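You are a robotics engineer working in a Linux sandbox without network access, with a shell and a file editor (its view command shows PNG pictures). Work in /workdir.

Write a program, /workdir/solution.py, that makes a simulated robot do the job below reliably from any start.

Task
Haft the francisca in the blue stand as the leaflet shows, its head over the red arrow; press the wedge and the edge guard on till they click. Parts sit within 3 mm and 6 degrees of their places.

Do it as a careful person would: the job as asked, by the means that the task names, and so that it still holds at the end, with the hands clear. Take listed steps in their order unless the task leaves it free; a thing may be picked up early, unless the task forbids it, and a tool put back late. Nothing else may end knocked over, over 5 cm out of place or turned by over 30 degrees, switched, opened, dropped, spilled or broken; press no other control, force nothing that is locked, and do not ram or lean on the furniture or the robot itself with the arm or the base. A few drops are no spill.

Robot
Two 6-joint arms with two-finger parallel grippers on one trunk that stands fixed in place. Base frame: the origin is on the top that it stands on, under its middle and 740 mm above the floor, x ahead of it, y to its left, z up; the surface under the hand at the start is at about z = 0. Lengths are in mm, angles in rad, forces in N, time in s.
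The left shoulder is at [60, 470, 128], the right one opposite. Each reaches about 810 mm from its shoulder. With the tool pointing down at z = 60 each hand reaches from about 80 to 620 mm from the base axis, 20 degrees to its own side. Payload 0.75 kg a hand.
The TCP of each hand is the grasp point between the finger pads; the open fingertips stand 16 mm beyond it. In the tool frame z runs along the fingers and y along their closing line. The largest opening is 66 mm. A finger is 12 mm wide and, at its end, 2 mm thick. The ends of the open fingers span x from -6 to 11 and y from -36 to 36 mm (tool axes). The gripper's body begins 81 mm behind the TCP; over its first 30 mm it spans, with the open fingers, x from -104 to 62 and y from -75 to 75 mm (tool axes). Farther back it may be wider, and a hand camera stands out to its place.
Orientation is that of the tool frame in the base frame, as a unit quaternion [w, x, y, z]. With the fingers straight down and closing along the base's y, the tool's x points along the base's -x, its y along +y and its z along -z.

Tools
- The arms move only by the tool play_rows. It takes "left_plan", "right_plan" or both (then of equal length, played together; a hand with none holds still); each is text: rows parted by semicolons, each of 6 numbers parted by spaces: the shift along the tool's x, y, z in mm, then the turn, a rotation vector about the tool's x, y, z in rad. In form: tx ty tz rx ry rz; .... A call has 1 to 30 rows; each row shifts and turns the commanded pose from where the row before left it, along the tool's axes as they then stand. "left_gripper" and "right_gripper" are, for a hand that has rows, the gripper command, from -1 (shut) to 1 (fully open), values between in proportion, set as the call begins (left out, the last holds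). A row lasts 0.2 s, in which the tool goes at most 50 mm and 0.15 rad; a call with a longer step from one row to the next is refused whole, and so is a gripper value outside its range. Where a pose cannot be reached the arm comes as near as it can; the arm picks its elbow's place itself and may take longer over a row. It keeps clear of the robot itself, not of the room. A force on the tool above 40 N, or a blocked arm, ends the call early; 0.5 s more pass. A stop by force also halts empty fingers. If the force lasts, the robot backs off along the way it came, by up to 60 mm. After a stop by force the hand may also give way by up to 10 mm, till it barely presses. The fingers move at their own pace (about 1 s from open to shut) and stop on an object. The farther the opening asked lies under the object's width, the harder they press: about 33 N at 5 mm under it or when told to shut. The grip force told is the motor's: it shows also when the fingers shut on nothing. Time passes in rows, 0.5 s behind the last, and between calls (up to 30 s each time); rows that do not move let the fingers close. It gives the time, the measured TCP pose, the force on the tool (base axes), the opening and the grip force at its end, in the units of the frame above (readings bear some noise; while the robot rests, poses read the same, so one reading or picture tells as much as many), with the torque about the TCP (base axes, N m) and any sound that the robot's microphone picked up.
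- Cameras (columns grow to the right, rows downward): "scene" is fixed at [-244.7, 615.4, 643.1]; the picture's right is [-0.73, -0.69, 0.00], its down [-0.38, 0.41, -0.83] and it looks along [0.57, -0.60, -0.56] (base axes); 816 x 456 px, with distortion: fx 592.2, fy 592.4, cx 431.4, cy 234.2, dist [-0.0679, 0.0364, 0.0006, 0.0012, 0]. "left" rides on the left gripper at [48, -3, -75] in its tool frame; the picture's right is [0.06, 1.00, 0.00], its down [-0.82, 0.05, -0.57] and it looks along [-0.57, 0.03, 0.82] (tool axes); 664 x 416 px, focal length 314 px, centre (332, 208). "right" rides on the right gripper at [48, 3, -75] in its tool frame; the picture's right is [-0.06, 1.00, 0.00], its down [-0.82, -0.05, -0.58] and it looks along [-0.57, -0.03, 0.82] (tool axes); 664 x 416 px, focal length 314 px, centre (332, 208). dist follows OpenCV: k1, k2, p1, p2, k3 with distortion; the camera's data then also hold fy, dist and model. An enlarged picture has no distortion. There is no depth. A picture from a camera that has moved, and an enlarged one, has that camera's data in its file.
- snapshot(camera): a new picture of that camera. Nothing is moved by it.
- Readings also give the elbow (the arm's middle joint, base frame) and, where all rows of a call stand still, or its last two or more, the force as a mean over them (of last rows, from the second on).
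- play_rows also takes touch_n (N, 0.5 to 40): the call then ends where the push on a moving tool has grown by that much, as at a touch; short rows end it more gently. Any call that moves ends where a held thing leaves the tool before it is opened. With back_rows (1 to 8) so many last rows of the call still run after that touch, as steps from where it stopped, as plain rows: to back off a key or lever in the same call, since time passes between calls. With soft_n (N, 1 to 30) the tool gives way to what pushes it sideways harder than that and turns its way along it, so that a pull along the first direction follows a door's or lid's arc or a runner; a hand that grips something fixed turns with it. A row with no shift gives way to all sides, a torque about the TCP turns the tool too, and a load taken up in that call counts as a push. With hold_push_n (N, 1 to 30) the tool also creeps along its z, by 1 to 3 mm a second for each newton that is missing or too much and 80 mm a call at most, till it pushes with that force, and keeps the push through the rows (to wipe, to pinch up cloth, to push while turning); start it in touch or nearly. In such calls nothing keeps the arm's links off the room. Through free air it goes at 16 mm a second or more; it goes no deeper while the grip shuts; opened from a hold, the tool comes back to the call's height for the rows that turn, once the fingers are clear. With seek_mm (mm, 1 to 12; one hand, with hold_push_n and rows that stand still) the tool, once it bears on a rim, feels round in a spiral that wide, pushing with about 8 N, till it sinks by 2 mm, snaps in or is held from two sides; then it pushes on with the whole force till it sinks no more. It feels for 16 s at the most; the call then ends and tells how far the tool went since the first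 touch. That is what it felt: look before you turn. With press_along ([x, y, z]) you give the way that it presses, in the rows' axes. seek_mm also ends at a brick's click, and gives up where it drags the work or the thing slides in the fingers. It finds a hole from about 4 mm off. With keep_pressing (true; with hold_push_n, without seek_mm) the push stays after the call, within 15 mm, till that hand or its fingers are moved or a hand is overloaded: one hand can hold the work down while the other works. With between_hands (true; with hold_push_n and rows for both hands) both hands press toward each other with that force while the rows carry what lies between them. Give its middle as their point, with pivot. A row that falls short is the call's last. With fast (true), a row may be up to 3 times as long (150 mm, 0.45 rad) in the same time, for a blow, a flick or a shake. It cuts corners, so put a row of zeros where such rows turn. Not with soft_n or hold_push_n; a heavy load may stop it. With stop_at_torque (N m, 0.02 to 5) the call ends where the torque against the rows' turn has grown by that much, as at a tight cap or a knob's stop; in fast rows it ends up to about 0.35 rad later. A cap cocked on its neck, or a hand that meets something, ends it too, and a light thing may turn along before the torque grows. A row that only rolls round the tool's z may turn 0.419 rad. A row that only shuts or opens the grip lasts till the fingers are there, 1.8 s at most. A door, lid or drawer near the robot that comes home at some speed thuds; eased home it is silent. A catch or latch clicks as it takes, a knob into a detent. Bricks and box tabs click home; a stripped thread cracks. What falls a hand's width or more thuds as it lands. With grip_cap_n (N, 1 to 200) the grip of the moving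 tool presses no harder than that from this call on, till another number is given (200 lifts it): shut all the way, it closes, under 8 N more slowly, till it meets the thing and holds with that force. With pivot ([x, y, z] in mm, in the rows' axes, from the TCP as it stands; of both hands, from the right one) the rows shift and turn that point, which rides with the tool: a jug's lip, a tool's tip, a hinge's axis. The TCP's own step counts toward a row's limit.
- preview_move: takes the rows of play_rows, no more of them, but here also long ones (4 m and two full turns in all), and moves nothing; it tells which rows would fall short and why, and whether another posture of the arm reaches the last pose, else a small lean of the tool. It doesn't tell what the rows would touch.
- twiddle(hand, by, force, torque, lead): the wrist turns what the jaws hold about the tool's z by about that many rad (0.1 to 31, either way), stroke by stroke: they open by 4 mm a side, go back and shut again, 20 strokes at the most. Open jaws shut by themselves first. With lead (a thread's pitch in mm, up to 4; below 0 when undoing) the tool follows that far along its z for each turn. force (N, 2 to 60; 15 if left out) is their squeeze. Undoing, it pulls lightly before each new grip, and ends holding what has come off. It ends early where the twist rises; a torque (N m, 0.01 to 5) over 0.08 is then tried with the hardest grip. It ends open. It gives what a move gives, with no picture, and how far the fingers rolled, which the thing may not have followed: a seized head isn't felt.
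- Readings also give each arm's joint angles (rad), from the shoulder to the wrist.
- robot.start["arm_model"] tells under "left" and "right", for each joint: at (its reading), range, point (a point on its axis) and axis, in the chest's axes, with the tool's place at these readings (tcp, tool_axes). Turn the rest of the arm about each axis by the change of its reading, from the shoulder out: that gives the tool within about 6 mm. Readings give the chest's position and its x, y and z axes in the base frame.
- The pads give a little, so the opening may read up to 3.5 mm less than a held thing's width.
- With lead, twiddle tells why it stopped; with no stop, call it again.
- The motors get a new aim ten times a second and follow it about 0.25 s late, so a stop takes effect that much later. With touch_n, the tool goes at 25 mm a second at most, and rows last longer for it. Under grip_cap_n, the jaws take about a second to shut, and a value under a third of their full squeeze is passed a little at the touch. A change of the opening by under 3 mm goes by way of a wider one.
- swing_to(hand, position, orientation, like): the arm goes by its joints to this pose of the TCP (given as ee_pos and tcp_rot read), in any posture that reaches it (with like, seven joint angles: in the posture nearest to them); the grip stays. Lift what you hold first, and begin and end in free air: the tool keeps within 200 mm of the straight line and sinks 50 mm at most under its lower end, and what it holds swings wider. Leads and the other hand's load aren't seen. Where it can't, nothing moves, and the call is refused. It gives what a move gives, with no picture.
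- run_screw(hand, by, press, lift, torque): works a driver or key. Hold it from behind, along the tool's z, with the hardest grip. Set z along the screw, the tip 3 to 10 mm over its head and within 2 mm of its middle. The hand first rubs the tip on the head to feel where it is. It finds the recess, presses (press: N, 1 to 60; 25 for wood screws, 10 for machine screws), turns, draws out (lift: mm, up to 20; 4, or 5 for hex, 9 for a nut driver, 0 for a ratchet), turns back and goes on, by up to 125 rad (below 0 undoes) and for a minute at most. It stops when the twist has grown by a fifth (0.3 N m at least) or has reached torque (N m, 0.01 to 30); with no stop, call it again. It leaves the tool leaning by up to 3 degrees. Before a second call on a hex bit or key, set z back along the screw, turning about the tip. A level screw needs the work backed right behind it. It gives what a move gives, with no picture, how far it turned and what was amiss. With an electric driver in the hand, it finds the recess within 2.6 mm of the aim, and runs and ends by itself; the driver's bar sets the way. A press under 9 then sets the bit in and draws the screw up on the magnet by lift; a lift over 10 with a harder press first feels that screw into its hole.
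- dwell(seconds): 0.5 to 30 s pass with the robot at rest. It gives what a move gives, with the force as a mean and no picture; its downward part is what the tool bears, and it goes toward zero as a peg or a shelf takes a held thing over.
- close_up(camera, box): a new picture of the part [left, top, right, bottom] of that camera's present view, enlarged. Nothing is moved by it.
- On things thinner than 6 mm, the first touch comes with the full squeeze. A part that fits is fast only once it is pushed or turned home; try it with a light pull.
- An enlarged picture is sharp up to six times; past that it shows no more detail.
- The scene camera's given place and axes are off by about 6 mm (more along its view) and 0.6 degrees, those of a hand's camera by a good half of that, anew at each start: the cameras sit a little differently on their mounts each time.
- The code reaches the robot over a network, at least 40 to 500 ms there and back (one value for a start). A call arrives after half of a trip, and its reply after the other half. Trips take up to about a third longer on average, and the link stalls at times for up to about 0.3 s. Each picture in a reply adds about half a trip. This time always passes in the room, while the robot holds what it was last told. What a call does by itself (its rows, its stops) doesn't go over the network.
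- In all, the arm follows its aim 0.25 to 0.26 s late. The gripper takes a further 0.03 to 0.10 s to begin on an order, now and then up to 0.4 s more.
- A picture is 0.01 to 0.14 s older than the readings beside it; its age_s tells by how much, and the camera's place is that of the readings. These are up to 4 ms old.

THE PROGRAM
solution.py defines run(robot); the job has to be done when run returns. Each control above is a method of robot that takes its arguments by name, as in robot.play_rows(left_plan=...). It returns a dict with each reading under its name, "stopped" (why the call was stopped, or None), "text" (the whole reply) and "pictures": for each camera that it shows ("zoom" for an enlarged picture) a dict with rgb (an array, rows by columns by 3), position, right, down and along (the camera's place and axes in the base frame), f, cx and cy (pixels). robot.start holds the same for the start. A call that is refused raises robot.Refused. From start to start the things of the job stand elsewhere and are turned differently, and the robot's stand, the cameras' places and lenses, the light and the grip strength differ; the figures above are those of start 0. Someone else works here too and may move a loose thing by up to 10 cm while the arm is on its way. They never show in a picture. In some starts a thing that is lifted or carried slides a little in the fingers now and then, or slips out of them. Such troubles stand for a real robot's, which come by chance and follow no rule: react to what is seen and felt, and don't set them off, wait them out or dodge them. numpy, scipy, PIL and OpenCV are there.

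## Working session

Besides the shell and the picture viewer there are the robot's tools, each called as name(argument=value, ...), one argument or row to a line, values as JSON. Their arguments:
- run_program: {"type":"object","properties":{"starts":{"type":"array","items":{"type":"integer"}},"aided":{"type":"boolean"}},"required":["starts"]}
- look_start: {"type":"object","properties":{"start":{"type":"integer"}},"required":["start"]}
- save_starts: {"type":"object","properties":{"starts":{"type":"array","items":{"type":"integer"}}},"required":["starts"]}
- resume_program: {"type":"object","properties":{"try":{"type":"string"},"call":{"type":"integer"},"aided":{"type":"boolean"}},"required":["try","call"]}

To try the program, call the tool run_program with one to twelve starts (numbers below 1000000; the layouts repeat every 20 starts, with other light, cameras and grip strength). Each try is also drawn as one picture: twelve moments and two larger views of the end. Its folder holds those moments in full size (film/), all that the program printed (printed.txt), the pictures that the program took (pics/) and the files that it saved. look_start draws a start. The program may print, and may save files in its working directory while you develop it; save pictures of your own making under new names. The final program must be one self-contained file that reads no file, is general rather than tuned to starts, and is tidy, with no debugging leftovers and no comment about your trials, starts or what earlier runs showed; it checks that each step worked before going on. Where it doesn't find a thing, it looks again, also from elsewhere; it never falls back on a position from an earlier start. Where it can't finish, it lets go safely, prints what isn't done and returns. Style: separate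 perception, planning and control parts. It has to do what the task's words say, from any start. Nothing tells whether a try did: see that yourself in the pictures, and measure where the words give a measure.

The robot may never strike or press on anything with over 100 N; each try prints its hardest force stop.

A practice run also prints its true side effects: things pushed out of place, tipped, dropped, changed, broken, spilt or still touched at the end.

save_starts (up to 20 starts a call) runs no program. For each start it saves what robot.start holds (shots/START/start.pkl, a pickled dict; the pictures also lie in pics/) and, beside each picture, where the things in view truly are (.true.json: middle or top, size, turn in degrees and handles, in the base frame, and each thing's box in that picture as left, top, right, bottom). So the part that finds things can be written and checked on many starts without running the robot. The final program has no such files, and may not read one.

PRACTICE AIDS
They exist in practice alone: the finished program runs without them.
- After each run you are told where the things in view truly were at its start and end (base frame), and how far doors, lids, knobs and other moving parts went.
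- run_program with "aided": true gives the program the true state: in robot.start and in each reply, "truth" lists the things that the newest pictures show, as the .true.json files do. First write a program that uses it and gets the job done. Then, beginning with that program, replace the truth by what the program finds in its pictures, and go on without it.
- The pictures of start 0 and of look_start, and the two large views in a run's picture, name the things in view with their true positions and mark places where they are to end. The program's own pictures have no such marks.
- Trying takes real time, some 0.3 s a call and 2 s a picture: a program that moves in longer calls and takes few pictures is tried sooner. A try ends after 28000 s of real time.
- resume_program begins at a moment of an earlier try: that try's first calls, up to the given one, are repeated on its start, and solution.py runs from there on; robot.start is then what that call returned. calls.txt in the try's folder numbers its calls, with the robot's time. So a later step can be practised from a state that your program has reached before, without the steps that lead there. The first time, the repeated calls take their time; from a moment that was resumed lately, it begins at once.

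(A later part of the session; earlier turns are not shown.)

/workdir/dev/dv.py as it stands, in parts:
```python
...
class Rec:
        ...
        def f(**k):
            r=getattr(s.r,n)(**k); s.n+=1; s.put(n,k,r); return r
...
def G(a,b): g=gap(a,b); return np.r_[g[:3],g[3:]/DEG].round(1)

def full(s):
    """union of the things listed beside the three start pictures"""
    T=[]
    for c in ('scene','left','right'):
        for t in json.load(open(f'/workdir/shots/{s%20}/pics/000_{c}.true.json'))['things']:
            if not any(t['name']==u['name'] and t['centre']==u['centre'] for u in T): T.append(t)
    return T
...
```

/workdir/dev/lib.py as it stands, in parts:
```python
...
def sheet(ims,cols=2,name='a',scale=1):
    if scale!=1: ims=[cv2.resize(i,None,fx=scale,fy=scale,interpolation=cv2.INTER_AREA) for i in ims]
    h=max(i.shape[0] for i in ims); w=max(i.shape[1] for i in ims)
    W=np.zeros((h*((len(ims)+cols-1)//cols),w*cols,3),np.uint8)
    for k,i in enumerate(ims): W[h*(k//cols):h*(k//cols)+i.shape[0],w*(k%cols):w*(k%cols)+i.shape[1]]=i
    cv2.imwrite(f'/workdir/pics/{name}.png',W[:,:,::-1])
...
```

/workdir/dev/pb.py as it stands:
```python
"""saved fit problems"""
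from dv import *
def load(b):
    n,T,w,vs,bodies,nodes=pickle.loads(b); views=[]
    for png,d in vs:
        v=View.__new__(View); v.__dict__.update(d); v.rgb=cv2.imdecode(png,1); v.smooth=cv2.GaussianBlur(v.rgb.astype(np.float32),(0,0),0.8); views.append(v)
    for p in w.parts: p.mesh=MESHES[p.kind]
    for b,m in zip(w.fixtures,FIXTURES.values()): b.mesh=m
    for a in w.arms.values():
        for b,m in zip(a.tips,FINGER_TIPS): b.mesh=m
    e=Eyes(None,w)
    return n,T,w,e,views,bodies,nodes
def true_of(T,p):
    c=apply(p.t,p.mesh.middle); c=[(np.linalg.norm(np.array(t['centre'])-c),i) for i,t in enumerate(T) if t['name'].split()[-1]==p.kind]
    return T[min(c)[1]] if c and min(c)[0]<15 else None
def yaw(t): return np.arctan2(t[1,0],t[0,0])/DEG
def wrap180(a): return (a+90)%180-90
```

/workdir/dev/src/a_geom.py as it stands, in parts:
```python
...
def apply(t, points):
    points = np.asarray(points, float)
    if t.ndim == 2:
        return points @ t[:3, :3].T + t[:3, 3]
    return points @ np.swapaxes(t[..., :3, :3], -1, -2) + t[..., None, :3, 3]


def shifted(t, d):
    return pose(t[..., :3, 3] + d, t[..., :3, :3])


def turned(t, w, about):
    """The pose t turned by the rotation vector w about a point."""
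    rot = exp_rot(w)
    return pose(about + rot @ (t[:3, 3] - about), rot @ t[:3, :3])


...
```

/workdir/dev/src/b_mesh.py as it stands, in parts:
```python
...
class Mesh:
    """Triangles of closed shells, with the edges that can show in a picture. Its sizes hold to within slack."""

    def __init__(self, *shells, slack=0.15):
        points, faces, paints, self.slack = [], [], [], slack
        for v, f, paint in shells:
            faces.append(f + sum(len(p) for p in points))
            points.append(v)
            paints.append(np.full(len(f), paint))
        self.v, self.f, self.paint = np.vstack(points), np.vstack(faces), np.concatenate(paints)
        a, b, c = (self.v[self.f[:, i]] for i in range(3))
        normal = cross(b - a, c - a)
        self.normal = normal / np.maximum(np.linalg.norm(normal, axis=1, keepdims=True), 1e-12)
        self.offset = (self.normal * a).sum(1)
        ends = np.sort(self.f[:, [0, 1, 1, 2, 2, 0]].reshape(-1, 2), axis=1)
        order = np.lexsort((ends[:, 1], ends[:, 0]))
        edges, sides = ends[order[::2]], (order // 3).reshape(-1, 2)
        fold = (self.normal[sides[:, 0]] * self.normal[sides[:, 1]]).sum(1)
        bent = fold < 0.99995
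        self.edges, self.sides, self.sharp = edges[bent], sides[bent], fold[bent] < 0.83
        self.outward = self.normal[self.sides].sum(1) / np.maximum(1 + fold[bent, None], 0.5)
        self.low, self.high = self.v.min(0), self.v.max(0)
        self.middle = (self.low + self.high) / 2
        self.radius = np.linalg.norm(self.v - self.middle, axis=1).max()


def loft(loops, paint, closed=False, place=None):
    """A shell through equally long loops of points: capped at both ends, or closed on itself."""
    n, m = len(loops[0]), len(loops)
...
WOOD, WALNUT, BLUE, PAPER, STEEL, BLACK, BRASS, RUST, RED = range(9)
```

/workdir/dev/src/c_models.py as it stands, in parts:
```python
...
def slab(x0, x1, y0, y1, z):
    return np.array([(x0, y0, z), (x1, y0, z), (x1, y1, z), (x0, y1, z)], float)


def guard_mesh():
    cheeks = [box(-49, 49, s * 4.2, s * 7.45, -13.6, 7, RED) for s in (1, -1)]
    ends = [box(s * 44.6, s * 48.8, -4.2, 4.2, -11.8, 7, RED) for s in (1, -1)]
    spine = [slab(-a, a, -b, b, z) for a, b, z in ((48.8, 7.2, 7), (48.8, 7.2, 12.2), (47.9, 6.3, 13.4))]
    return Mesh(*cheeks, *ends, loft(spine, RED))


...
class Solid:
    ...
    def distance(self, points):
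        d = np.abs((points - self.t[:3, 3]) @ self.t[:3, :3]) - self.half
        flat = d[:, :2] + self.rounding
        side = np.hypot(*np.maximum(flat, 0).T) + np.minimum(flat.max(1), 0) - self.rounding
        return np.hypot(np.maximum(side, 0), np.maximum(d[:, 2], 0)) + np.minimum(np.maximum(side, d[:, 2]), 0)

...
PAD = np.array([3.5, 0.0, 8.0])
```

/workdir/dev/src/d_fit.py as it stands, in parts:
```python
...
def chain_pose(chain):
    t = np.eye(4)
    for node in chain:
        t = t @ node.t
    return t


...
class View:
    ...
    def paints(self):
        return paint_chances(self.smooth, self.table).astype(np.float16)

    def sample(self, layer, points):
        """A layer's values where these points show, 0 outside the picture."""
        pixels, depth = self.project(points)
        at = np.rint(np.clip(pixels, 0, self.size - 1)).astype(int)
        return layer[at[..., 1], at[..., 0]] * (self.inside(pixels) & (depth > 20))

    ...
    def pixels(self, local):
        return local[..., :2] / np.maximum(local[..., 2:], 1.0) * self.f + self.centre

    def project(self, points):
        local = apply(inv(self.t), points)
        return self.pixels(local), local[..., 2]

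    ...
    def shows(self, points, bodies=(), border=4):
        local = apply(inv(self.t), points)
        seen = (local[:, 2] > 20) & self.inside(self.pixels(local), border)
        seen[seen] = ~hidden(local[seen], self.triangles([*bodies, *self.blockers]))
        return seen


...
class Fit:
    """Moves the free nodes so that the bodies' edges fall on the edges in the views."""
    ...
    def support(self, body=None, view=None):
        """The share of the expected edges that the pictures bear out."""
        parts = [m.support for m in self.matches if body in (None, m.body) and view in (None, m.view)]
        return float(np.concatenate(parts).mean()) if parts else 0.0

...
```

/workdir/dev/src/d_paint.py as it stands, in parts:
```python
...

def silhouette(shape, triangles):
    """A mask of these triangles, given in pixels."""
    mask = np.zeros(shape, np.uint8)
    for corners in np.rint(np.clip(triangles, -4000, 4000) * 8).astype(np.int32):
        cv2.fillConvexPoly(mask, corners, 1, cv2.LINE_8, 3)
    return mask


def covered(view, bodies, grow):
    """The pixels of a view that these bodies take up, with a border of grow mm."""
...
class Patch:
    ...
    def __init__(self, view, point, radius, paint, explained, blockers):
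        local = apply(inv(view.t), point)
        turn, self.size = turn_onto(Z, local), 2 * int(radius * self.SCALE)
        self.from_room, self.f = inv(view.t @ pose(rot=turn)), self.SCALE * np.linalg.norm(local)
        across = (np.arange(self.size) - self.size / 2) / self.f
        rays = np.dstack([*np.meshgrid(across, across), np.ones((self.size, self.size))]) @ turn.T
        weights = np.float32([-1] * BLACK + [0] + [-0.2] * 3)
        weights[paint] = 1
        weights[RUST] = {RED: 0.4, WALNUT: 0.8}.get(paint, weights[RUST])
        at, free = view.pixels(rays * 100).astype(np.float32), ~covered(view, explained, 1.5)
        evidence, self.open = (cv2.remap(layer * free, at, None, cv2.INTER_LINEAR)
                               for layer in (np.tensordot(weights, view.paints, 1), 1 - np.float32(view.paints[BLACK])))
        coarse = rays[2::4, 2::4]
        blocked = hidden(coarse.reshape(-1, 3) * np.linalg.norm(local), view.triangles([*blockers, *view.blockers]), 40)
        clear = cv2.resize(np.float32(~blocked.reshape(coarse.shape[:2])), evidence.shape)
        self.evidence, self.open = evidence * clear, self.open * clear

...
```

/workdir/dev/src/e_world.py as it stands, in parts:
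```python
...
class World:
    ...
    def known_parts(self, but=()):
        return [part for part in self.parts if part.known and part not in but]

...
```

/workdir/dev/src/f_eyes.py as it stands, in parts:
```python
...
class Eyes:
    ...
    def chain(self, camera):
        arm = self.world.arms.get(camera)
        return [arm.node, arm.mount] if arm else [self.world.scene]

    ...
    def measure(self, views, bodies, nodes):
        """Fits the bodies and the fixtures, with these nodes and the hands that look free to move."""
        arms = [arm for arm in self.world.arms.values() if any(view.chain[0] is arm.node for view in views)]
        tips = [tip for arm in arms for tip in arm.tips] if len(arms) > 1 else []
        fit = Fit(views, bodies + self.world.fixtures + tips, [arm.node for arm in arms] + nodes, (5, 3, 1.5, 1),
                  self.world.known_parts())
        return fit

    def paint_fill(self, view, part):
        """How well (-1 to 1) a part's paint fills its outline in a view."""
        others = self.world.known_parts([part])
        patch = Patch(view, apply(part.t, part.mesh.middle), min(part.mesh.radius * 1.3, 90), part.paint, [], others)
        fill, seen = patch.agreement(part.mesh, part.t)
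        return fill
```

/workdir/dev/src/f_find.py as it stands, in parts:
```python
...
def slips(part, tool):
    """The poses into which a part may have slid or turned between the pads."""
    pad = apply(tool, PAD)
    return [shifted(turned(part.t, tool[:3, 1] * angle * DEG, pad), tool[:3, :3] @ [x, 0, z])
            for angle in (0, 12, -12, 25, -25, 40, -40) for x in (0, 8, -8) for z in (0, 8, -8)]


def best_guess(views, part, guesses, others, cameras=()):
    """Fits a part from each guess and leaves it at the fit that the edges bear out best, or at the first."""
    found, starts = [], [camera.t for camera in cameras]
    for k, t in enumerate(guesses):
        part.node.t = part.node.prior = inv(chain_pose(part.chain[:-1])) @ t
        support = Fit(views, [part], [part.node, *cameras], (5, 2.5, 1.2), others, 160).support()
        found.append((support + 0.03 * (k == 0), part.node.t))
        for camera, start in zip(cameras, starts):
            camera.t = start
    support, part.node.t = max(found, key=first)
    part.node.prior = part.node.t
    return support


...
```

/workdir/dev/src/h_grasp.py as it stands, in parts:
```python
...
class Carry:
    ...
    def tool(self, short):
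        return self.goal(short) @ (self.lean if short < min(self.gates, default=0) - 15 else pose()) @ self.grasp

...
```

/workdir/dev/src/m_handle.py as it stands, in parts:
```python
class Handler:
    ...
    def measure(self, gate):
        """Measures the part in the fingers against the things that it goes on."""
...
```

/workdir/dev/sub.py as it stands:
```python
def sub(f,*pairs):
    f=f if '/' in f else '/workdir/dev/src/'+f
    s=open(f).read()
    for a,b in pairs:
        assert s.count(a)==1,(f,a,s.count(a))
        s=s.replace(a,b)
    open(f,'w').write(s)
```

View /workdir/pics/a.png

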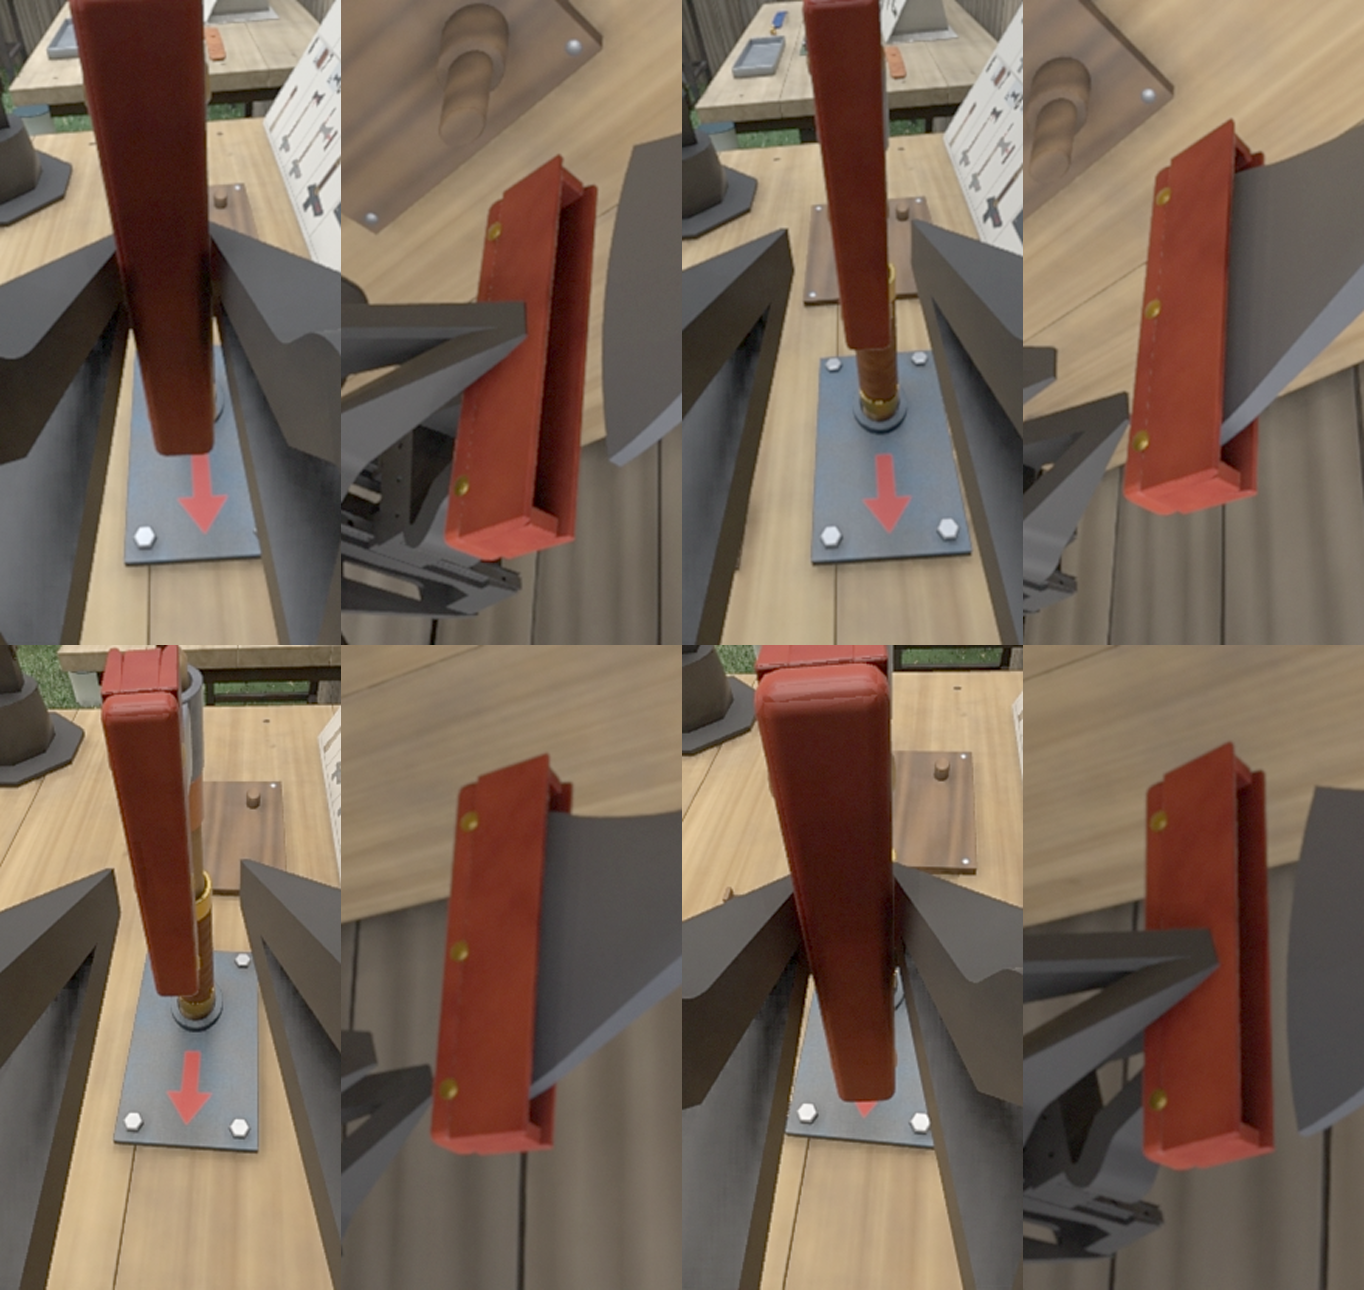

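```bash
cd /workdir/dev; cat > t41.py <<'E'
from pb import *
import lib
def mk(L=49,S=47.6,B=7.4,r=2,top=13.5,bot=-13.6,ia=44.6,ib=4.2,zs=7):
    a=np.linspace(0,np.pi/2,5)
    prof=[(ia,ib,zs),(ia,ib,bot),(L,B,bot),(L,B,zs)]+([(S,B,zs+.3)] if S!=L else [])+[(S-r+r*np.cos(t),B-r+r*np.cos(t),top-r+r*np.sin(t)) for t in a]
    return Mesh(loft([slab(-a,a,-b,b,z) for a,b,z in prof],RED))
D=[]
for run in ('029_start37','029_start5'):
    D+=[d for d in pickle.load(open(f'/workdir/runs/{run}/problems.pkl','rb')) if d[1]=='guard' and (run[-1]=='7' or d[2] in(343,345,394,396,409,456,458,470,488) )]
print([(d[0],d[2]) for d in D])
def ev(mesh):
    MESHES['guard']=mesh; S=[];Es=[]
    for d in D:
        if d[0]=='hold': continue
        n,T,w,e,views,bodies,nodes=load(d[3]); f=e.measure(views,bodies,nodes)
        S+=[f.support(bodies[0],v) for v in views]
        t=true_of(T,bodies[0]); Es.append(apply(bodies[0].t,mesh.middle)-t['centre'] if t else np.full(3,np.nan))
    return np.array(S),np.array(Es)
if __name__=='__main__':
    s,E=ev(MESHES['guard']); print('old',s,s.mean()); print(E.T.round(1))
    s,E=ev(mk()); print('new',s,s.mean()); print(E.T.round(1))
    for k in (dict(S=48.5),dict(S=47),dict(L=49.6),dict(L=48.4),dict(B=7.1),dict(B=7.7),dict(r=1.3),dict(r=2.8),dict(top=14),dict(top=13),dict(bot=-13),dict(bot=-14.2),dict(ib=4.6),dict(ib=3.8)):
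        print(k,ev(mk(**k))[0].mean().round(3))
E
time python3 t41.py
```

```text
[('sight', 308), ('sight', 310), ('hold', 315), ('hold', 322), ('measure', 322), ('hold', 325), ('measure', 325), ('inspect', 333), ('sight', 343), ('sight', 345), ('sight', 394), ('hold', 409), ('measure', 409), ('sight', 456), ('sight', 458), ('hold', 470), ('measure', 470), ('inspect', 488)]
old [0.57 0.65 0.37 0.37 0.4  0.41 0.44 0.46 0.56 0.58 0.55 0.47 0.38 0.58 0.59 0.34 0.41 0.47 0.42] 0.47443368690179166
[[ 1.4  1.3 -0.3 -0.2  0.6  0.2  0.3  3.5  0.1  0.9  1.4  0.3 -0.4]
 [-0.   0.   0.   1.  -0.  -2.1 -2.3 -2.4 -3.3 -2.8 -2.9 -4.9 -4.4]
 [-0.5 -0.4  2.9  1.   0.  -0.4 -0.4  2.   1.6 -0.5 -0.5  1.5  0.4]]
new [0.8  0.86 0.75 0.43 0.73 0.45 0.72 0.51 0.9  0.91 0.79 0.65 0.39 0.91 0.88 0.62 0.38 0.42 0.38] 0.6576898946154293
[[ 0.7 -0.1 -1.9 -0.1  0.6  0.1  0.2  0.9  0.2 -1.  -2.1  0.6 -0. ]
 [ 0.6  1.3  3.   1.   0.2 -0.6 -0.6 -1.6 -4.6 -2.5 -2.3 -2.8 -4.3]
 [-0.4 -0.4  6.4  1.  -0.1 -0.4 -0.4 -0.3  5.5 -0.5 -0.5  0.8  0. ]]
{'S': 48.5} 0.675
{'S': 47} 0.67
{'L': 49.6} 0.68
{'L': 48.4} 0.669
{'B': 7.1} 0.669
{'B': 7.7} 0.656
{'r': 1.3} 0.664
{'r': 2.8} 0.673
{'top': 14} 0.665
{'top': 13} 0.67
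{'bot': -13} 0.674
{'bot': -14.2} 0.669
{'ib': 4.6} 0.663
{'ib': 3.8} 0.679
real	0m47.105s
user	1m22.631s
sys	0m0.176s
```

```bash
cd /workdir/dev; python3 - <<'E'
from sub import sub
sub('c_models.py',('''    cheeks = [box(-49, 49, s * 4.2, s * 7.45, -13.6, 7, RED) for s in (1, -1)]
    ends = [box(s * 44.6, s * 48.8, -4.2, 4.2, -11.8, 7, RED) for s in (1, -1)]
    spine = [slab(-a, a, -b, b, z) for a, b, z in ((48.8, 7.2, 7), (48.8, 7.2, 12.2), (47.9, 6.3, 13.4))]
    return Mesh(*cheeks, *ends, loft(spine, RED))
''','''    channel = [(44.6, 4.1, 7), (44.6, 4.1, -13.4), (49.2, 7.35, -13.4), (49.2, 7.35, 7), (48, 7.35, 7.3)]
    spine = [(45.8 + 2.2 * np.cos(a), 5.15 + 2.2 * np.cos(a), 11.3 + 2.2 * np.sin(a)) for a in np.arange(5) * np.pi / 8]
    return Mesh(loft([slab(-a, a, -b, b, z) for a, b, z in channel + spine], RED))
'''))
sub('f_find.py',('''def best_guess(views, part, guesses, others, cameras=()):
    """Fits a part from each guess and leaves it at the fit that the edges bear out best, or at the first."""
    found, starts = [], [camera.t for camera in cameras]
    for k, t in enumerate(guesses):
        part.node.t = part.node.prior = inv(chain_pose(part.chain[:-1])) @ t
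        support = Fit(views, [part], [part.node, *cameras], (5, 2.5, 1.2), others, 160).support()
        found.append((support + 0.03 * (k == 0), part.node.t))
        for camera, start in zip(cameras, starts):
            camera.t = start
    support, part.node.t = max(found, key=first)
    part.node.prior = part.node.t
    return support
''','''def best_guess(views, part, guesses, others, cameras=(), favour=0.03):
    """Fits a part from each guess and leaves it at the fit that the edges bear out best, favouring the first."""
    found, starts, node = [], [camera.t for camera in cameras], part.node
    for k, t in enumerate(guesses):
        node.t = node.prior = inv(chain_pose(part.chain[:-1])) @ t
        support = Fit(views, [part], [node, *cameras], (5, 2.5, 1.2), others, 160).support()
        found.append((support + favour * (k == 0), support, node.t, node.t if k else node.prior))
        for camera, start in zip(cameras, starts):
            camera.t = start
    _, support, node.t, node.prior = max(found, key=first)
    return support
'''),('''    pad = apply(tool, PAD)
    return [shifted(turned(part.t, tool[:3, 1]''','''    pad, gripped = apply(tool, PAD), tool @ part.node.prior
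    return [shifted(turned(gripped, tool[:3, 1]'''))
E
cat > t42.py <<'E'
from pb import *
rng=np.random.default_rng(1)
def proc(w,e,views,bodies,favour):
    part=bodies[0]; arm=[a for a in w.arms.values() if a.held is part][0]
    e.measure(views,bodies[1:],[])
    others=w.known_parts()+w.fixtures; t0=time.time()
    s0=Fit(views,[part],[part.node],(5,2.5,1.2),others).support(); pr=part.node.prior
    s=best_guess(views,part,slips(part,arm.t),others,favour=favour)
    sw=not np.allclose(pr,part.node.prior,atol=1e-6)
    f=e.measure(views,bodies,[b.node for b in bodies])
    return s0,s,sw,[round(f.support(part,v),2) for v in views],time.time()-t0
run=sys.argv[1]; A=pickle.load(open(f'/workdir/runs/{run}/problems.pkl','rb')); grasp=None; last=None
for d in A:
    if d[0]=='sight': grasp=None; continue
    if d[0]=='hold' and grasp is None: grasp=load(d[3])[5][0].node.prior; seen=0
    if d[0]!='measure': continue
    seen+=1
    if seen>1 and d[1]!='guard': continue
    res=[]
    for k in range(3):
        n,T,w,e,views,bodies,nodes=load(d[3]); p=bodies[0]; g=grasp
        if k: g=turned(shifted(grasp,rng.uniform(-8,8,3)*[1,0,1]),Y*rng.uniform(-15,15)*DEG,PAD)
        p.node.t=p.node.prior=g; t=true_of(T,p)
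        s0,s,sw,ss,dt=proc(w,e,views,bodies,0.04); res.append(p.node.t); t=true_of(T,p)
        if k==0: print(d[1],d[2],'s0 %.2f s %.2f'%(s0,s),sw,ss,'vs grasp',G(grasp,p.node.t),'E',(apply(p.t,p.mesh.middle)-t['centre']).round(1) if t else None,'%.1fs'%dt)
        else: print('      s0 %.2f s %.2f'%(s0,s),sw,'%.1f %.1f'%(distance(res[0],res[-1])[0],distance(res[0],res[-1])[1]/DEG))
E
export OMP_NUM_THREADS=1 OPENBLAS_NUM_THREADS=1; python3 t42.py 029_start37 > a.txt & python3 t42.py 029_start5 > b.txt; wait; cat a.txt b.txt
```

```text
haft 56 s0 0.73 s 0.73 False [0.76, 0.79] vs grasp [-0.9  1.7 -0.5  0.5 -0.  -0.6] E [-1.1  0.3  0.2] 2.7s
      s0 0.21 s 0.74 True 0.0 0.7
      s0 0.37 s 0.74 True 0.0 0.7
ring 105 s0 0.65 s 0.65 True [0.59, 0.5] vs grasp [-0.6 -0.3  0.4 -0.7  0.8  0.2] E [-3.2  0.   0.5] 2.7s
      s0 0.56 s 0.64 True 0.1 0.0
      s0 0.59 s 0.59 False 0.8 0.4
grip 148 s0 0.62 s 0.63 False [0.67, 0.59] vs grasp [ 0.8  1.4  0.5 -0.  -1.  -0.5] E [-0.7  2.2  0.4] 2.5s
      s0 0.36 s 0.62 True 0.0 0.3
      s0 0.24 s 0.61 True 0.0 0.3
ring 189 s0 0.63 s 0.63 False [0.55, 0.75] vs grasp [ 1.8  0.5 -0.5 -0.9 -0.5  0.3] E [-0.5  0.3  0.3] 3.0s
      s0 0.23 s 0.63 True 0.0 0.3
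      s0 0.28 s 0.65 True 0.0 0.3
collar 231 s0 0.58 s 0.59 False [0.6, 0.58] vs grasp [-2.4  1.1  1.7  0.   0.3  0. ] E [-0.1  0.2  0.8] 2.9s
      s0 0.22 s 0.59 True 0.0 0.1
      s0 0.25 s 0.57 True 0.0 0.5
head 265 s0 0.48 s 0.48 False [0.56, 0.44] vs grasp [ 2.5  0.2 -1.5  1.7 -2.9  1.9] E [0.2 0.9 0.4] 2.9s
      s0 0.33 s 0.53 True 0.4 0.6
      s0 0.30 s 0.44 True 36.5 23.6
wedge 294 s0 0.77 s 0.79 True [0.72, 0.84] vs grasp [ 6.5 -0.3  4.9  0.9 -6.5  0.4] E [-0.5 -3.4  4.9] 2.7s
      s0 0.64 s 0.79 True 7.2 7.5
      s0 0.74 s 0.78 True 0.1 0.1
guard 322 s0 0.55 s 0.56 False [0.77, 0.41] vs grasp [-1.2  0.4 -0.3 -1.5 -0.4  0.7] E [-0.5  0.3  1. ] 2.9s
      s0 0.52 s 0.53 False 2.9 5.9
      s0 0.38 s 0.48 True 2.1 6.7
guard 325 s0 0.55 s 0.55 False [0.74, 0.42] vs grasp [-1.4  0.5 -0.2 -1.1 -0.1  0.6] E [0.  0.7 0.6] 3.0s
      s0 0.39 s 0.56 True 0.3 0.9
      s0 0.51 s 0.52 False 6.9 5.5
haft 61 s0 0.78 s 0.79 False [0.82, 0.86] vs grasp [-1.2  3.5 -1.3  0.8  0.2  0.1] E [-0.3 -2.6  0.3] 2.8s
      s0 0.19 s 0.79 True 0.1 0.2
      s0 0.42 s 0.78 True 0.1 0.2
ring 94 s0 0.57 s 0.57 False [0.62, 0.78] vs grasp [-1.8 -1.8 -0.8  0.  -0.2 -0.1] E [-0.6 -5.   1.1] 2.8s
      s0 0.44 s 0.61 True 0.0 0.3
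      s0 0.57 s 0.56 False 0.0 0.0
grip 138 s0 0.61 s 0.64 False [0.61, 0.74] vs grasp [-1.6 -0.9  0.9  0.3 -0.5 -0.6] E [-1.2 -1.2  1.4] 2.4s
      s0 0.48 s 0.64 True 0.1 0.8
      s0 0.31 s 0.65 True 0.0 1.0
ring 199 s0 0.52 s 0.52 False [0.55, 0.58] vs grasp [-0.5 -0.7 -1.1  0.9 -0.6 -0.1] E [ 0.6 -3.6  0.6] 3.0s
      s0 0.23 s 0.53 True 0.0 0.8
      s0 0.15 s 0.53 True 0.3 0.4
collar 268 s0 0.62 s 0.62 False [0.58, 0.67] vs grasp [-4.6  1.2  0.4  0.3  0.5  0.3] E [-0.  -4.3  1.2] 2.7s
      s0 0.29 s 0.62 True 0.0 0.3
      s0 0.23 s 0.55 True 0.0 0.5
head 302 s0 0.49 s 0.53 False [0.65, 0.41] vs grasp [ 0.3 -0.2  0.6  0.7 -1.   0.8] E [ 1.  -4.9  0.4] 2.9s
      s0 0.40 s 0.54 True 0.1 0.1
      s0 0.42 s 0.51 True 0.1 0.0
wedge 328 s0 0.68 s 0.67 False [0.69, 0.71] vs grasp [-1.1 -0.3  0.7 -0.1  0.6  0.3] E [ 0.6 -3.2  1.6] 2.8s
      s0 0.56 s 0.68 True 1.8 2.3
      s0 0.29 s 0.67 True 1.0 1.4
guard 357 s0 0.50 s 0.49 False [0.69, 0.43] vs grasp [ 1.   0.7  0.8  3.6 -0.7  0.6] E [ 0.4 -3.6  0.2] 2.9s
      s0 0.31 s 0.50 True 0.1 0.7
      s0 0.39 s 0.44 True 0.0 0.2
guard 360 s0 0.38 s 0.53 True [0.6, 0.36] vs grasp [ 1.2  0.9  3.5  4.1 -1.   0.5] E [ 0.3 -5.8  0.3] 2.9s
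      s0 0.43 s 0.45 True 13.5 0.7
      s0 0.42 s 0.40 False 0.1 0.1
guard 363 s0 0.45 s 0.55 True [0.66, 0.42] vs grasp [ 0.8  0.7  1.2  4.  -1.1  0.7] E [ 0.2 -4.6  0.8] 2.7s
      s0 0.31 s 0.46 True 2.0 0.7
      s0 0.35 s 0.45 True 2.0 1.1
guard 366 s0 0.44 s 0.55 True [0.64, 0.4] vs grasp [ 0.8  0.7  1.2  4.2 -1.1  0.6] E [ 0.2 -5.   0.5] 2.6s
      s0 0.33 s 0.45 True 0.7 0.8
      s0 0.36 s 0.51 True 0.1 0.1
guard 409 s0 0.53 s 0.53 False [0.72, 0.47] vs grasp [ 4.   0.3 -2.5  3.7 -1.   0.6] E [ 0.1 -3.1  0.5] 2.7s
      s0 0.32 s 0.47 True 0.1 0.1
      s0 0.37 s 0.53 True 0.1 0.8
guard 412 s0 0.50 s 0.49 False [0.69, 0.42] vs grasp [ 3.9  0.2 -2.4  4.1 -0.8  0.4] E [ 0.5 -3.1  0.1] 2.6s
      s0 0.28 s 0.50 True 0.0 0.7
      s0 0.53 s 0.50 False 0.1 0.0
guard 415 s0 0.51 s 0.49 False [0.68, 0.43] vs grasp [ 4.   0.2 -2.5  3.7 -1.   0.5] E [ 0.  -4.   0.4] 2.9s
      s0 0.44 s 0.47 False 0.0 0.0
      s0 0.28 s 0.51 True 0.1 0.6
guard 418 s0 0.51 s 0.53 False [0.71, 0.42] vs grasp [ 4.   0.2 -2.5  3.9 -1.   0.4] E [ 0.7 -3.4  0.1] 2.6s
      s0 0.35 s 0.52 True 0.1 0.6
      s0 0.51 s 0.52 False 0.1 0.0
guard 470 s0 0.47 s 0.49 False [0.65, 0.43] vs grasp [ 6.2  1.3 -0.9  4.1  3.1 -0.2] E [-0.2 -2.5  0.6] 2.9s
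      s0 0.34 s 0.47 True 0.4 0.5
      s0 0.24 s 0.50 True 0.1 0.2
guard 473 s0 0.39 s 0.50 True [0.6, 0.38] vs grasp [ 5.9  1.3 -0.9  4.6  2.8 -0.2] E [-0.3 -2.9  0.5] 2.8s
      s0 0.50 s 0.49 False 0.0 0.1
      s0 0.30 s 0.50 True 0.0 0.1
guard 476 s0 0.41 s 0.42 False [0.58, 0.41] vs grasp [ 5.9  1.3 -0.7  4.5  2.8 -0.1] E [-0.1 -4.2  0.6] 3.8s
      s0 0.49 s 0.49 False 0.1 0.0
      s0 0.26 s 0.44 True 0.9 0.9
guard 479 s0 0.41 s 0.40 False [0.6, 0.36] vs grasp [ 6.   1.3 -0.6  4.4  3.  -0.2] E [ 0.  -4.   0.6] 3.9s
      s0 0.34 s 0.40 True 12.8 0.9
      s0 0.30 s 0.43 True 0.1 0.8
```

```bash
cd /workdir/dev; cat > t43.py <<'E'
from pb import *
ims=[]
def ovl(v,bodies,w,f):
    im=cv2.resize((255*(v.rgb/255.)**0.6).astype(np.uint8),None,fx=2,fy=2,interpolation=cv2.INTER_CUBIC)
    for m in f.matches:
        if m.view is v:
            for (x,y),s in zip((v.pixels(m.points)+.5)*2-.5,m.support): cv2.circle(im,(int(round(x)),int(round(y))),1,(0,255,0) if s>.4 else (0,120,255),-1)
    c=v.project(apply(bodies[0].t,bodies[0].mesh.middle))[0]*2; x=int(np.clip(c[0]-230,0,1328-460)); return im[:,x:x+460]
for run,kind,call in (('029_start37','guard',322),('029_start5','guard',357),('029_start5','guard',488),('029_start37','wedge',294),('029_start37','head',265),('029_start5','head',302)):
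    A=pickle.load(open(f'/workdir/runs/{run}/problems.pkl','rb'))
    for d in A:
        if d[0]=='sight': grasp=None
        if d[0]=='hold' and grasp is None: grasp=load(d[3])[5][0].node.prior
        if d[0] in('measure','inspect') and d[2]==call:
            n,T,w,e,views,bodies,nodes=load(d[3]); p=bodies[0]
            if d[0]=='measure': p.node.t=p.node.prior=grasp
            f=e.measure(views,bodies,nodes); ims.append(ovl(views[1],bodies,w,f)); break
sheet(ims,3)
E
python3 t43.py
```

```text
(no output)
```

View /workdir/pics/a.png

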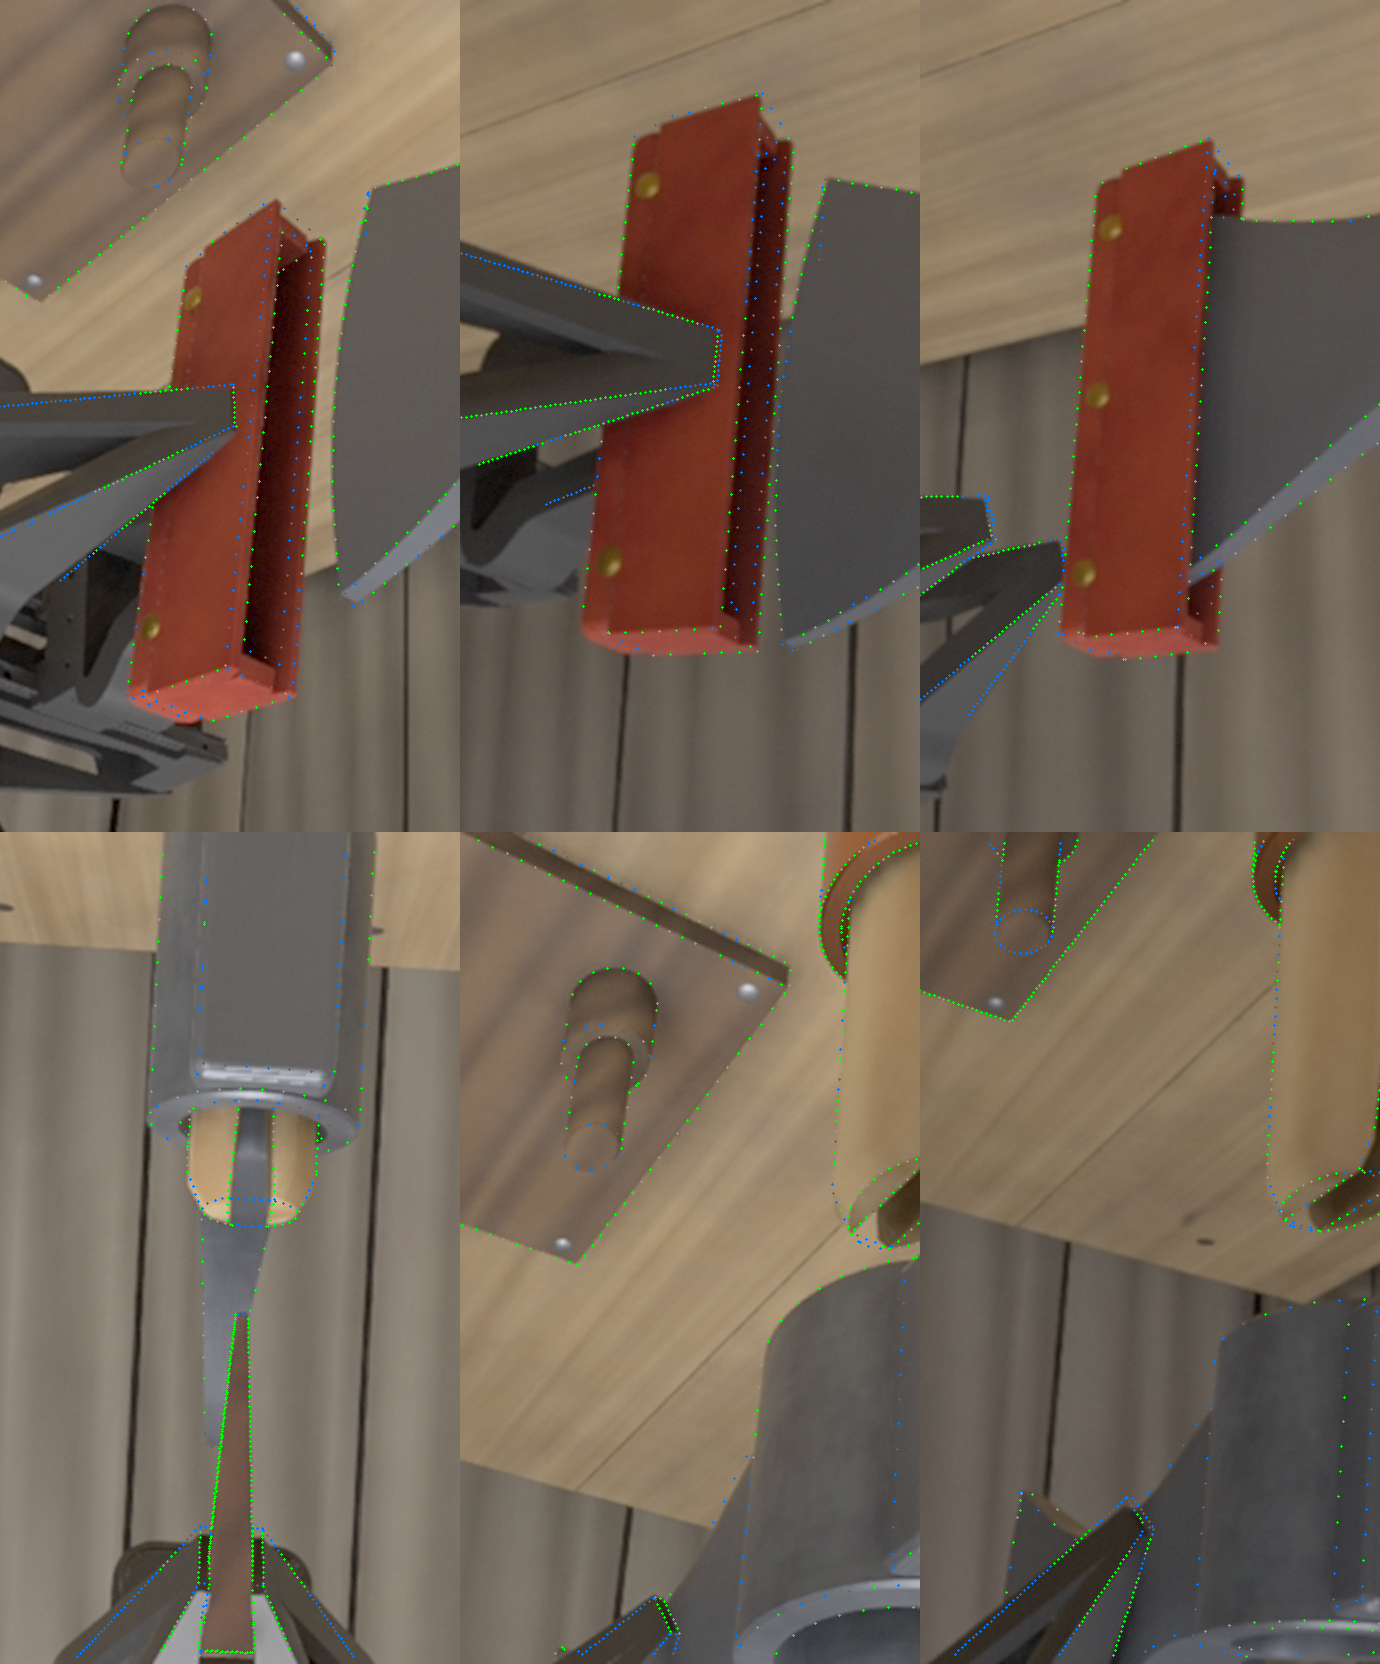

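```bash
cd /workdir/dev; python3 - <<'E'
from sub import sub
sub('b_mesh.py',('''        self.radius = np.linalg.norm(self.v - self.middle, axis=1).max()
''','''        self.radius = np.linalg.norm(self.v - self.middle, axis=1).max()
        random, areas = np.random.default_rng(0), np.linalg.norm(normal, axis=1)
        self.speck_faces = random.choice(len(areas), 900, p=areas / areas.sum())
        self.specks = (random.dirichlet(np.ones(3), 900)[..., None] * self.v[self.f[self.speck_faces]]).sum(1)
'''),('''    """Triangles of closed shells, with the edges that can show in a picture. Its sizes hold to within slack."""''',
'''    """Closed shells of triangles, good to within slack, with the edges that can show and specks spread over them."""'''))
sub('d_fit.py',('return layer[at[..., 1], at[..., 0]] *','return layer[..., at[..., 1], at[..., 0]] *'))
sub('d_paint.py',('''def silhouette(shape''','''def evidence_weights(paint):
    """How much (-1 to 1) the sight of each paint speaks for this one."""
    weights = np.float32([-1] * BLACK + [0] + [-0.2] * 3)
    weights[paint] = 1
    weights[RUST] = {RED: 0.4, WALNUT: 0.8}.get(paint, weights[RUST])
    return weights


def paint_fill(views, part, others):
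    """How well (-1 to 1) a part's paint covers what the views should show of it."""
    mesh, t, fills = part.mesh, part.t, []
    for view in views:
        sights = apply(inv(t), view.t[:3, 3]) - mesh.specks
        weights = (sights * mesh.normal[mesh.speck_faces]).sum(1) / np.linalg.norm(sights, axis=1) ** 3
        points, weights = apply(t, mesh.specks[weights > 0]), weights[weights > 0]
        weights *= view.shows(points, dict.fromkeys([part, *others]))
        if np.count_nonzero(weights) > 10:
            fills.append(evidence_weights(part.paint) @ view.sample(view.paints, points) @ weights / weights.sum())
    return float(np.mean(fills)) if fills else 0.0


def likeness(fit, views, part, others):
    """How well (up to about 1.3) edges and colour together bear a fitted part out."""
    return fit.support(part) + paint_fill(views, part, others) / 3


def silhouette(shape'''),('''        weights = np.float32([-1] * BLACK + [0] + [-0.2] * 3)
        weights[paint] = 1
        weights[RUST] = {RED: 0.4, WALNUT: 0.8}.get(paint, weights[RUST])
        at, free = view.pixels(rays * 100).astype(np.float32), ~covered(view, explained, 1.5)
        evidence, self.open = (cv2.remap(layer * free, at, None, cv2.INTER_LINEAR)
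                               for layer in (np.tensordot(weights, view.paints, 1), 1 - np.float32(view.paints[BLACK])))
''','''        at, free = view.pixels(rays * 100).astype(np.float32), ~covered(view, explained, 1.5)
        layers = np.tensordot(evidence_weights(paint), view.paints, 1), 1 - np.float32(view.paints[BLACK])
        evidence, self.open = (cv2.remap(layer * free, at, None, cv2.INTER_LINEAR) for layer in layers)
'''))
s=open('src/f_eyes.py').read(); s=s[:s.index('\n    def paint_fill')]
s=s.replace('''        fit = Fit(views, bodies + self.world.fixtures + tips, [arm.node for arm in arms] + nodes, (5, 3, 1.5, 1),
                  self.world.known_parts())
        return fit
''','''        return Fit(views, bodies + self.world.fixtures + tips, [arm.node for arm in arms] + nodes, (5, 3, 1.5, 1),
                   self.world.known_parts())
''')
open('src/f_eyes.py','w').write(s)
sub('f_find.py',('''that the edges bear out best''','''that the views bear out best'''),('''        support = Fit(views, [part], [node, *cameras], (5, 2.5, 1.2), others, 160).support()
        found.append((support + favour * (k == 0), support, node.t, node.t if k else node.prior))
''','''        score = likeness(Fit(views, [part], [node, *cameras], (7, 4, 2, 1.2), others, 160), views, part, others)
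        found.append((score + favour * (k == 0), score, node.t, node.t if k else node.prior))
'''),('''    _, support, node.t, node.prior = max(found, key=first)
    return support''','''    _, score, node.t, node.prior = max(found, key=first)
    return score'''))
E
sed -i 's/s0=Fit(views,\[part\],\[part.node\],(5,2.5,1.2),others).support()/s0=likeness(Fit(views,[part],[part.node],(5,2.5,1.2),others),views,part,others)/; s/\[round(f.support(part,v),2) for v in views\]/[(round(f.support(part,v),2),round(paint_fill([v],part,others),2)) for v in views]/; s/bodies,0.04)/bodies,0.06)/; s/if seen>1 and d\[1\]!=.guard.: continue/if seen>1+(d[1]=="guard"): continue/' t42.py
export OMP_NUM_THREADS=1 OPENBLAS_NUM_THREADS=1; python3 t42.py 029_start37 > a.txt & python3 t42.py 029_start5 > b.txt; wait; cat a.txt b.txt
```

```text
haft 56 s0 0.80 s 0.80 False [(0.76, 0.47), (0.79, -0.08)] vs grasp [-0.9  1.7 -0.5  0.5 -0.  -0.6] E [-1.1  0.3  0.2] 6.0s
      s0 0.31 s 0.80 True 0.1 0.7
      s0 0.44 s 0.80 True 0.1 0.7
ring 105 s0 0.92 s 0.91 False [(0.59, 0.88), (0.5, 0.59)] vs grasp [-0.5 -0.3  0.4 -0.7  0.8  0.3] E [-3.2  0.1  0.5] 4.9s
      s0 0.80 s 0.86 False 0.0 0.1
      s0 0.84 s 0.83 False 0.8 0.4
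grip 148 s0 0.91 s 0.91 False [(0.68, 0.73), (0.48, 0.9)] vs grasp [ 1.2  1.3 -0.2  0.1 -0.3  0.2] E [-0.8  1.9 -0.4] 5.9s
      s0 0.62 s 0.91 True 0.1 0.6
      s0 0.49 s 0.89 True 0.8 1.2
ring 189 s0 0.92 s 0.92 False [(0.56, 0.83), (0.75, 0.9)] vs grasp [ 1.8  0.6 -0.5 -0.9 -0.5  0.3] E [-0.5  0.3  0.4] 5.6s
      s0 0.31 s 0.92 True 0.0 0.1
      s0 0.48 s 0.93 True 0.0 0.2
collar 231 s0 0.87 s 0.87 False [(0.59, 0.87), (0.58, 0.85)] vs grasp [-2.4  1.1  1.7  0.   0.2  0. ] E [-0.1  0.2  0.9] 6.3s
      s0 0.43 s 0.86 False 0.0 0.3
      s0 0.44 s 0.84 False 0.0 0.1
head 265 s0 0.57 s 0.58 False [(0.56, 0.15), (0.44, 0.42)] vs grasp [ 2.5  0.2 -1.5  1.7 -2.9  1.9] E [0.2 0.8 0.4] 5.4s
      s0 0.42 s 0.61 True 0.4 0.6
      s0 0.38 s 0.62 True 0.4 0.6
wedge 294 s0 0.87 s 0.92 True [(0.7, -0.1), (0.84, 0.79)] vs grasp [ 6.4 -0.3  4.9  0.9 -6.2  0.4] E [-0.5 -3.3  4.8] 5.3s
      s0 0.73 s 0.90 True 0.2 0.3
      s0 0.81 s 0.89 False 0.3 0.5
guard 322 s0 0.85 s 0.85 False [(0.77, 0.86), (0.41, 0.93)] vs grasp [-1.2  0.4 -0.3 -1.5 -0.4  0.7] E [-0.5  0.3  1. ] 4.9s
      s0 0.80 s 0.83 False 3.0 5.9
      s0 0.66 s 0.80 False 0.1 0.1
guard 325 s0 0.85 s 0.85 False [(0.74, 0.86), (0.42, 0.94)] vs grasp [-1.4  0.5 -0.2 -1.  -0.   0.6] E [0.  0.7 0.6] 4.9s
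      s0 0.67 s 0.81 False 7.7 0.9
      s0 0.81 s 0.81 False 6.9 5.5
haft 61 s0 0.77 s 0.77 False [(0.82, -0.05), (0.86, -0.02)] vs grasp [-1.2  3.4 -1.4  0.8  0.2  0. ] E [-0.3 -2.6  0.3] 6.0s
      s0 0.19 s 0.77 True 0.1 0.3
      s0 0.41 s 0.77 False 1.1 0.1
ring 94 s0 0.83 s 0.83 False [(0.62, 0.87), (0.78, 0.72)] vs grasp [-1.8 -1.8 -0.8 -0.  -0.1 -0.1] E [-0.6 -5.1  1.1] 5.3s
      s0 0.66 s 0.87 False 0.0 0.0
      s0 0.82 s 0.82 False 0.0 0.0
grip 138 s0 0.88 s 0.91 False [(0.61, 0.67), (0.75, 0.92)] vs grasp [-1.5 -0.9  0.9  0.3 -0.5 -0.6] E [-1.1 -1.3  1.4] 5.1s
      s0 0.73 s 0.91 False 0.1 0.0
      s0 0.56 s 0.90 False 0.0 0.1
ring 199 s0 0.81 s 0.81 False [(0.54, 0.83), (0.58, 0.8)] vs grasp [-0.5 -0.7 -1.1  0.9 -0.6 -0.1] E [ 0.6 -3.6  0.7] 5.3s
      s0 0.44 s 0.84 True 0.4 2.4
      s0 0.28 s 0.82 True 0.2 0.3
collar 268 s0 0.89 s 0.90 False [(0.59, 0.85), (0.67, 0.78)] vs grasp [-4.6  1.2  0.4  0.3  0.4  0.3] E [-0.  -4.3  1.2] 5.0s
      s0 0.51 s 0.89 False 0.0 0.1
      s0 0.33 s 0.82 True 0.1 0.5
head 302 s0 0.59 s 0.59 False [(0.65, 0.37), (0.4, 0.23)] vs grasp [ 0.3 -0.2  0.6  0.7 -1.   0.8] E [ 1.  -4.9  0.4] 5.7s
      s0 0.50 s 0.68 True 0.1 0.1
      s0 0.50 s 0.67 True 0.0 0.0
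wedge 328 s0 0.76 s 0.74 False [(0.67, -0.21), (0.71, 0.75)] vs grasp [-1.1 -0.3  0.4 -0.   0.4  0.2] E [ 0.8 -3.3  1.3] 5.1s
      s0 0.63 s 0.76 False 0.4 0.1
      s0 0.31 s 0.76 True 0.2 0.1
guard 357 s0 0.80 s 0.80 False [(0.69, 0.89), (0.43, 0.92)] vs grasp [ 1.   0.7  0.8  3.7 -0.7  0.6] E [ 0.2 -3.6 -0.1] 5.0s
      s0 0.59 s 0.81 True 13.1 3.2
      s0 0.68 s 0.85 True 0.0 0.0
guard 360 s0 0.66 s 0.78 True [(0.58, 0.81), (0.38, 0.94)] vs grasp [ 1.2  0.8  3.5  4.3 -1.   0.6] E [ 0.3 -5.9  0.3] 4.6s
      s0 0.72 s 0.78 True 0.0 0.1
      s0 0.71 s 0.72 False 0.0 0.1
guard 409 s0 0.84 s 0.84 False [(0.72, 0.91), (0.47, 0.94)] vs grasp [ 4.   0.3 -2.5  3.7 -1.   0.6] E [ 0.1 -3.2  0.5] 5.0s
      s0 0.59 s 0.79 True 0.1 0.8
      s0 0.64 s 0.84 True 0.1 0.8
guard 412 s0 0.80 s 0.86 True [(0.69, 0.88), (0.42, 0.93)] vs grasp [ 4.   0.2 -2.5  4.  -0.8  0.4] E [ 0.5 -3.1  0.1] 4.5s
      s0 0.70 s 0.79 False 0.1 0.1
      s0 0.62 s 0.79 False 0.1 0.1
guard 470 s0 0.77 s 0.77 False [(0.65, 0.9), (0.43, 0.92)] vs grasp [ 6.2  1.3 -0.9  4.1  3.1 -0.2] E [-0.2 -2.6  0.5] 4.3s
      s0 0.56 s 0.77 True 0.1 0.6
      s0 0.83 s 0.76 True 0.0 0.1
guard 473 s0 0.69 s 0.79 False [(0.6, 0.87), (0.38, 0.93)] vs grasp [ 5.9  1.3 -0.9  4.5  2.8 -0.1] E [-0.3 -2.9  0.6] 4.5s
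      s0 0.75 s 0.74 False 0.9 0.6
      s0 0.61 s 0.81 True 0.1 0.1
```

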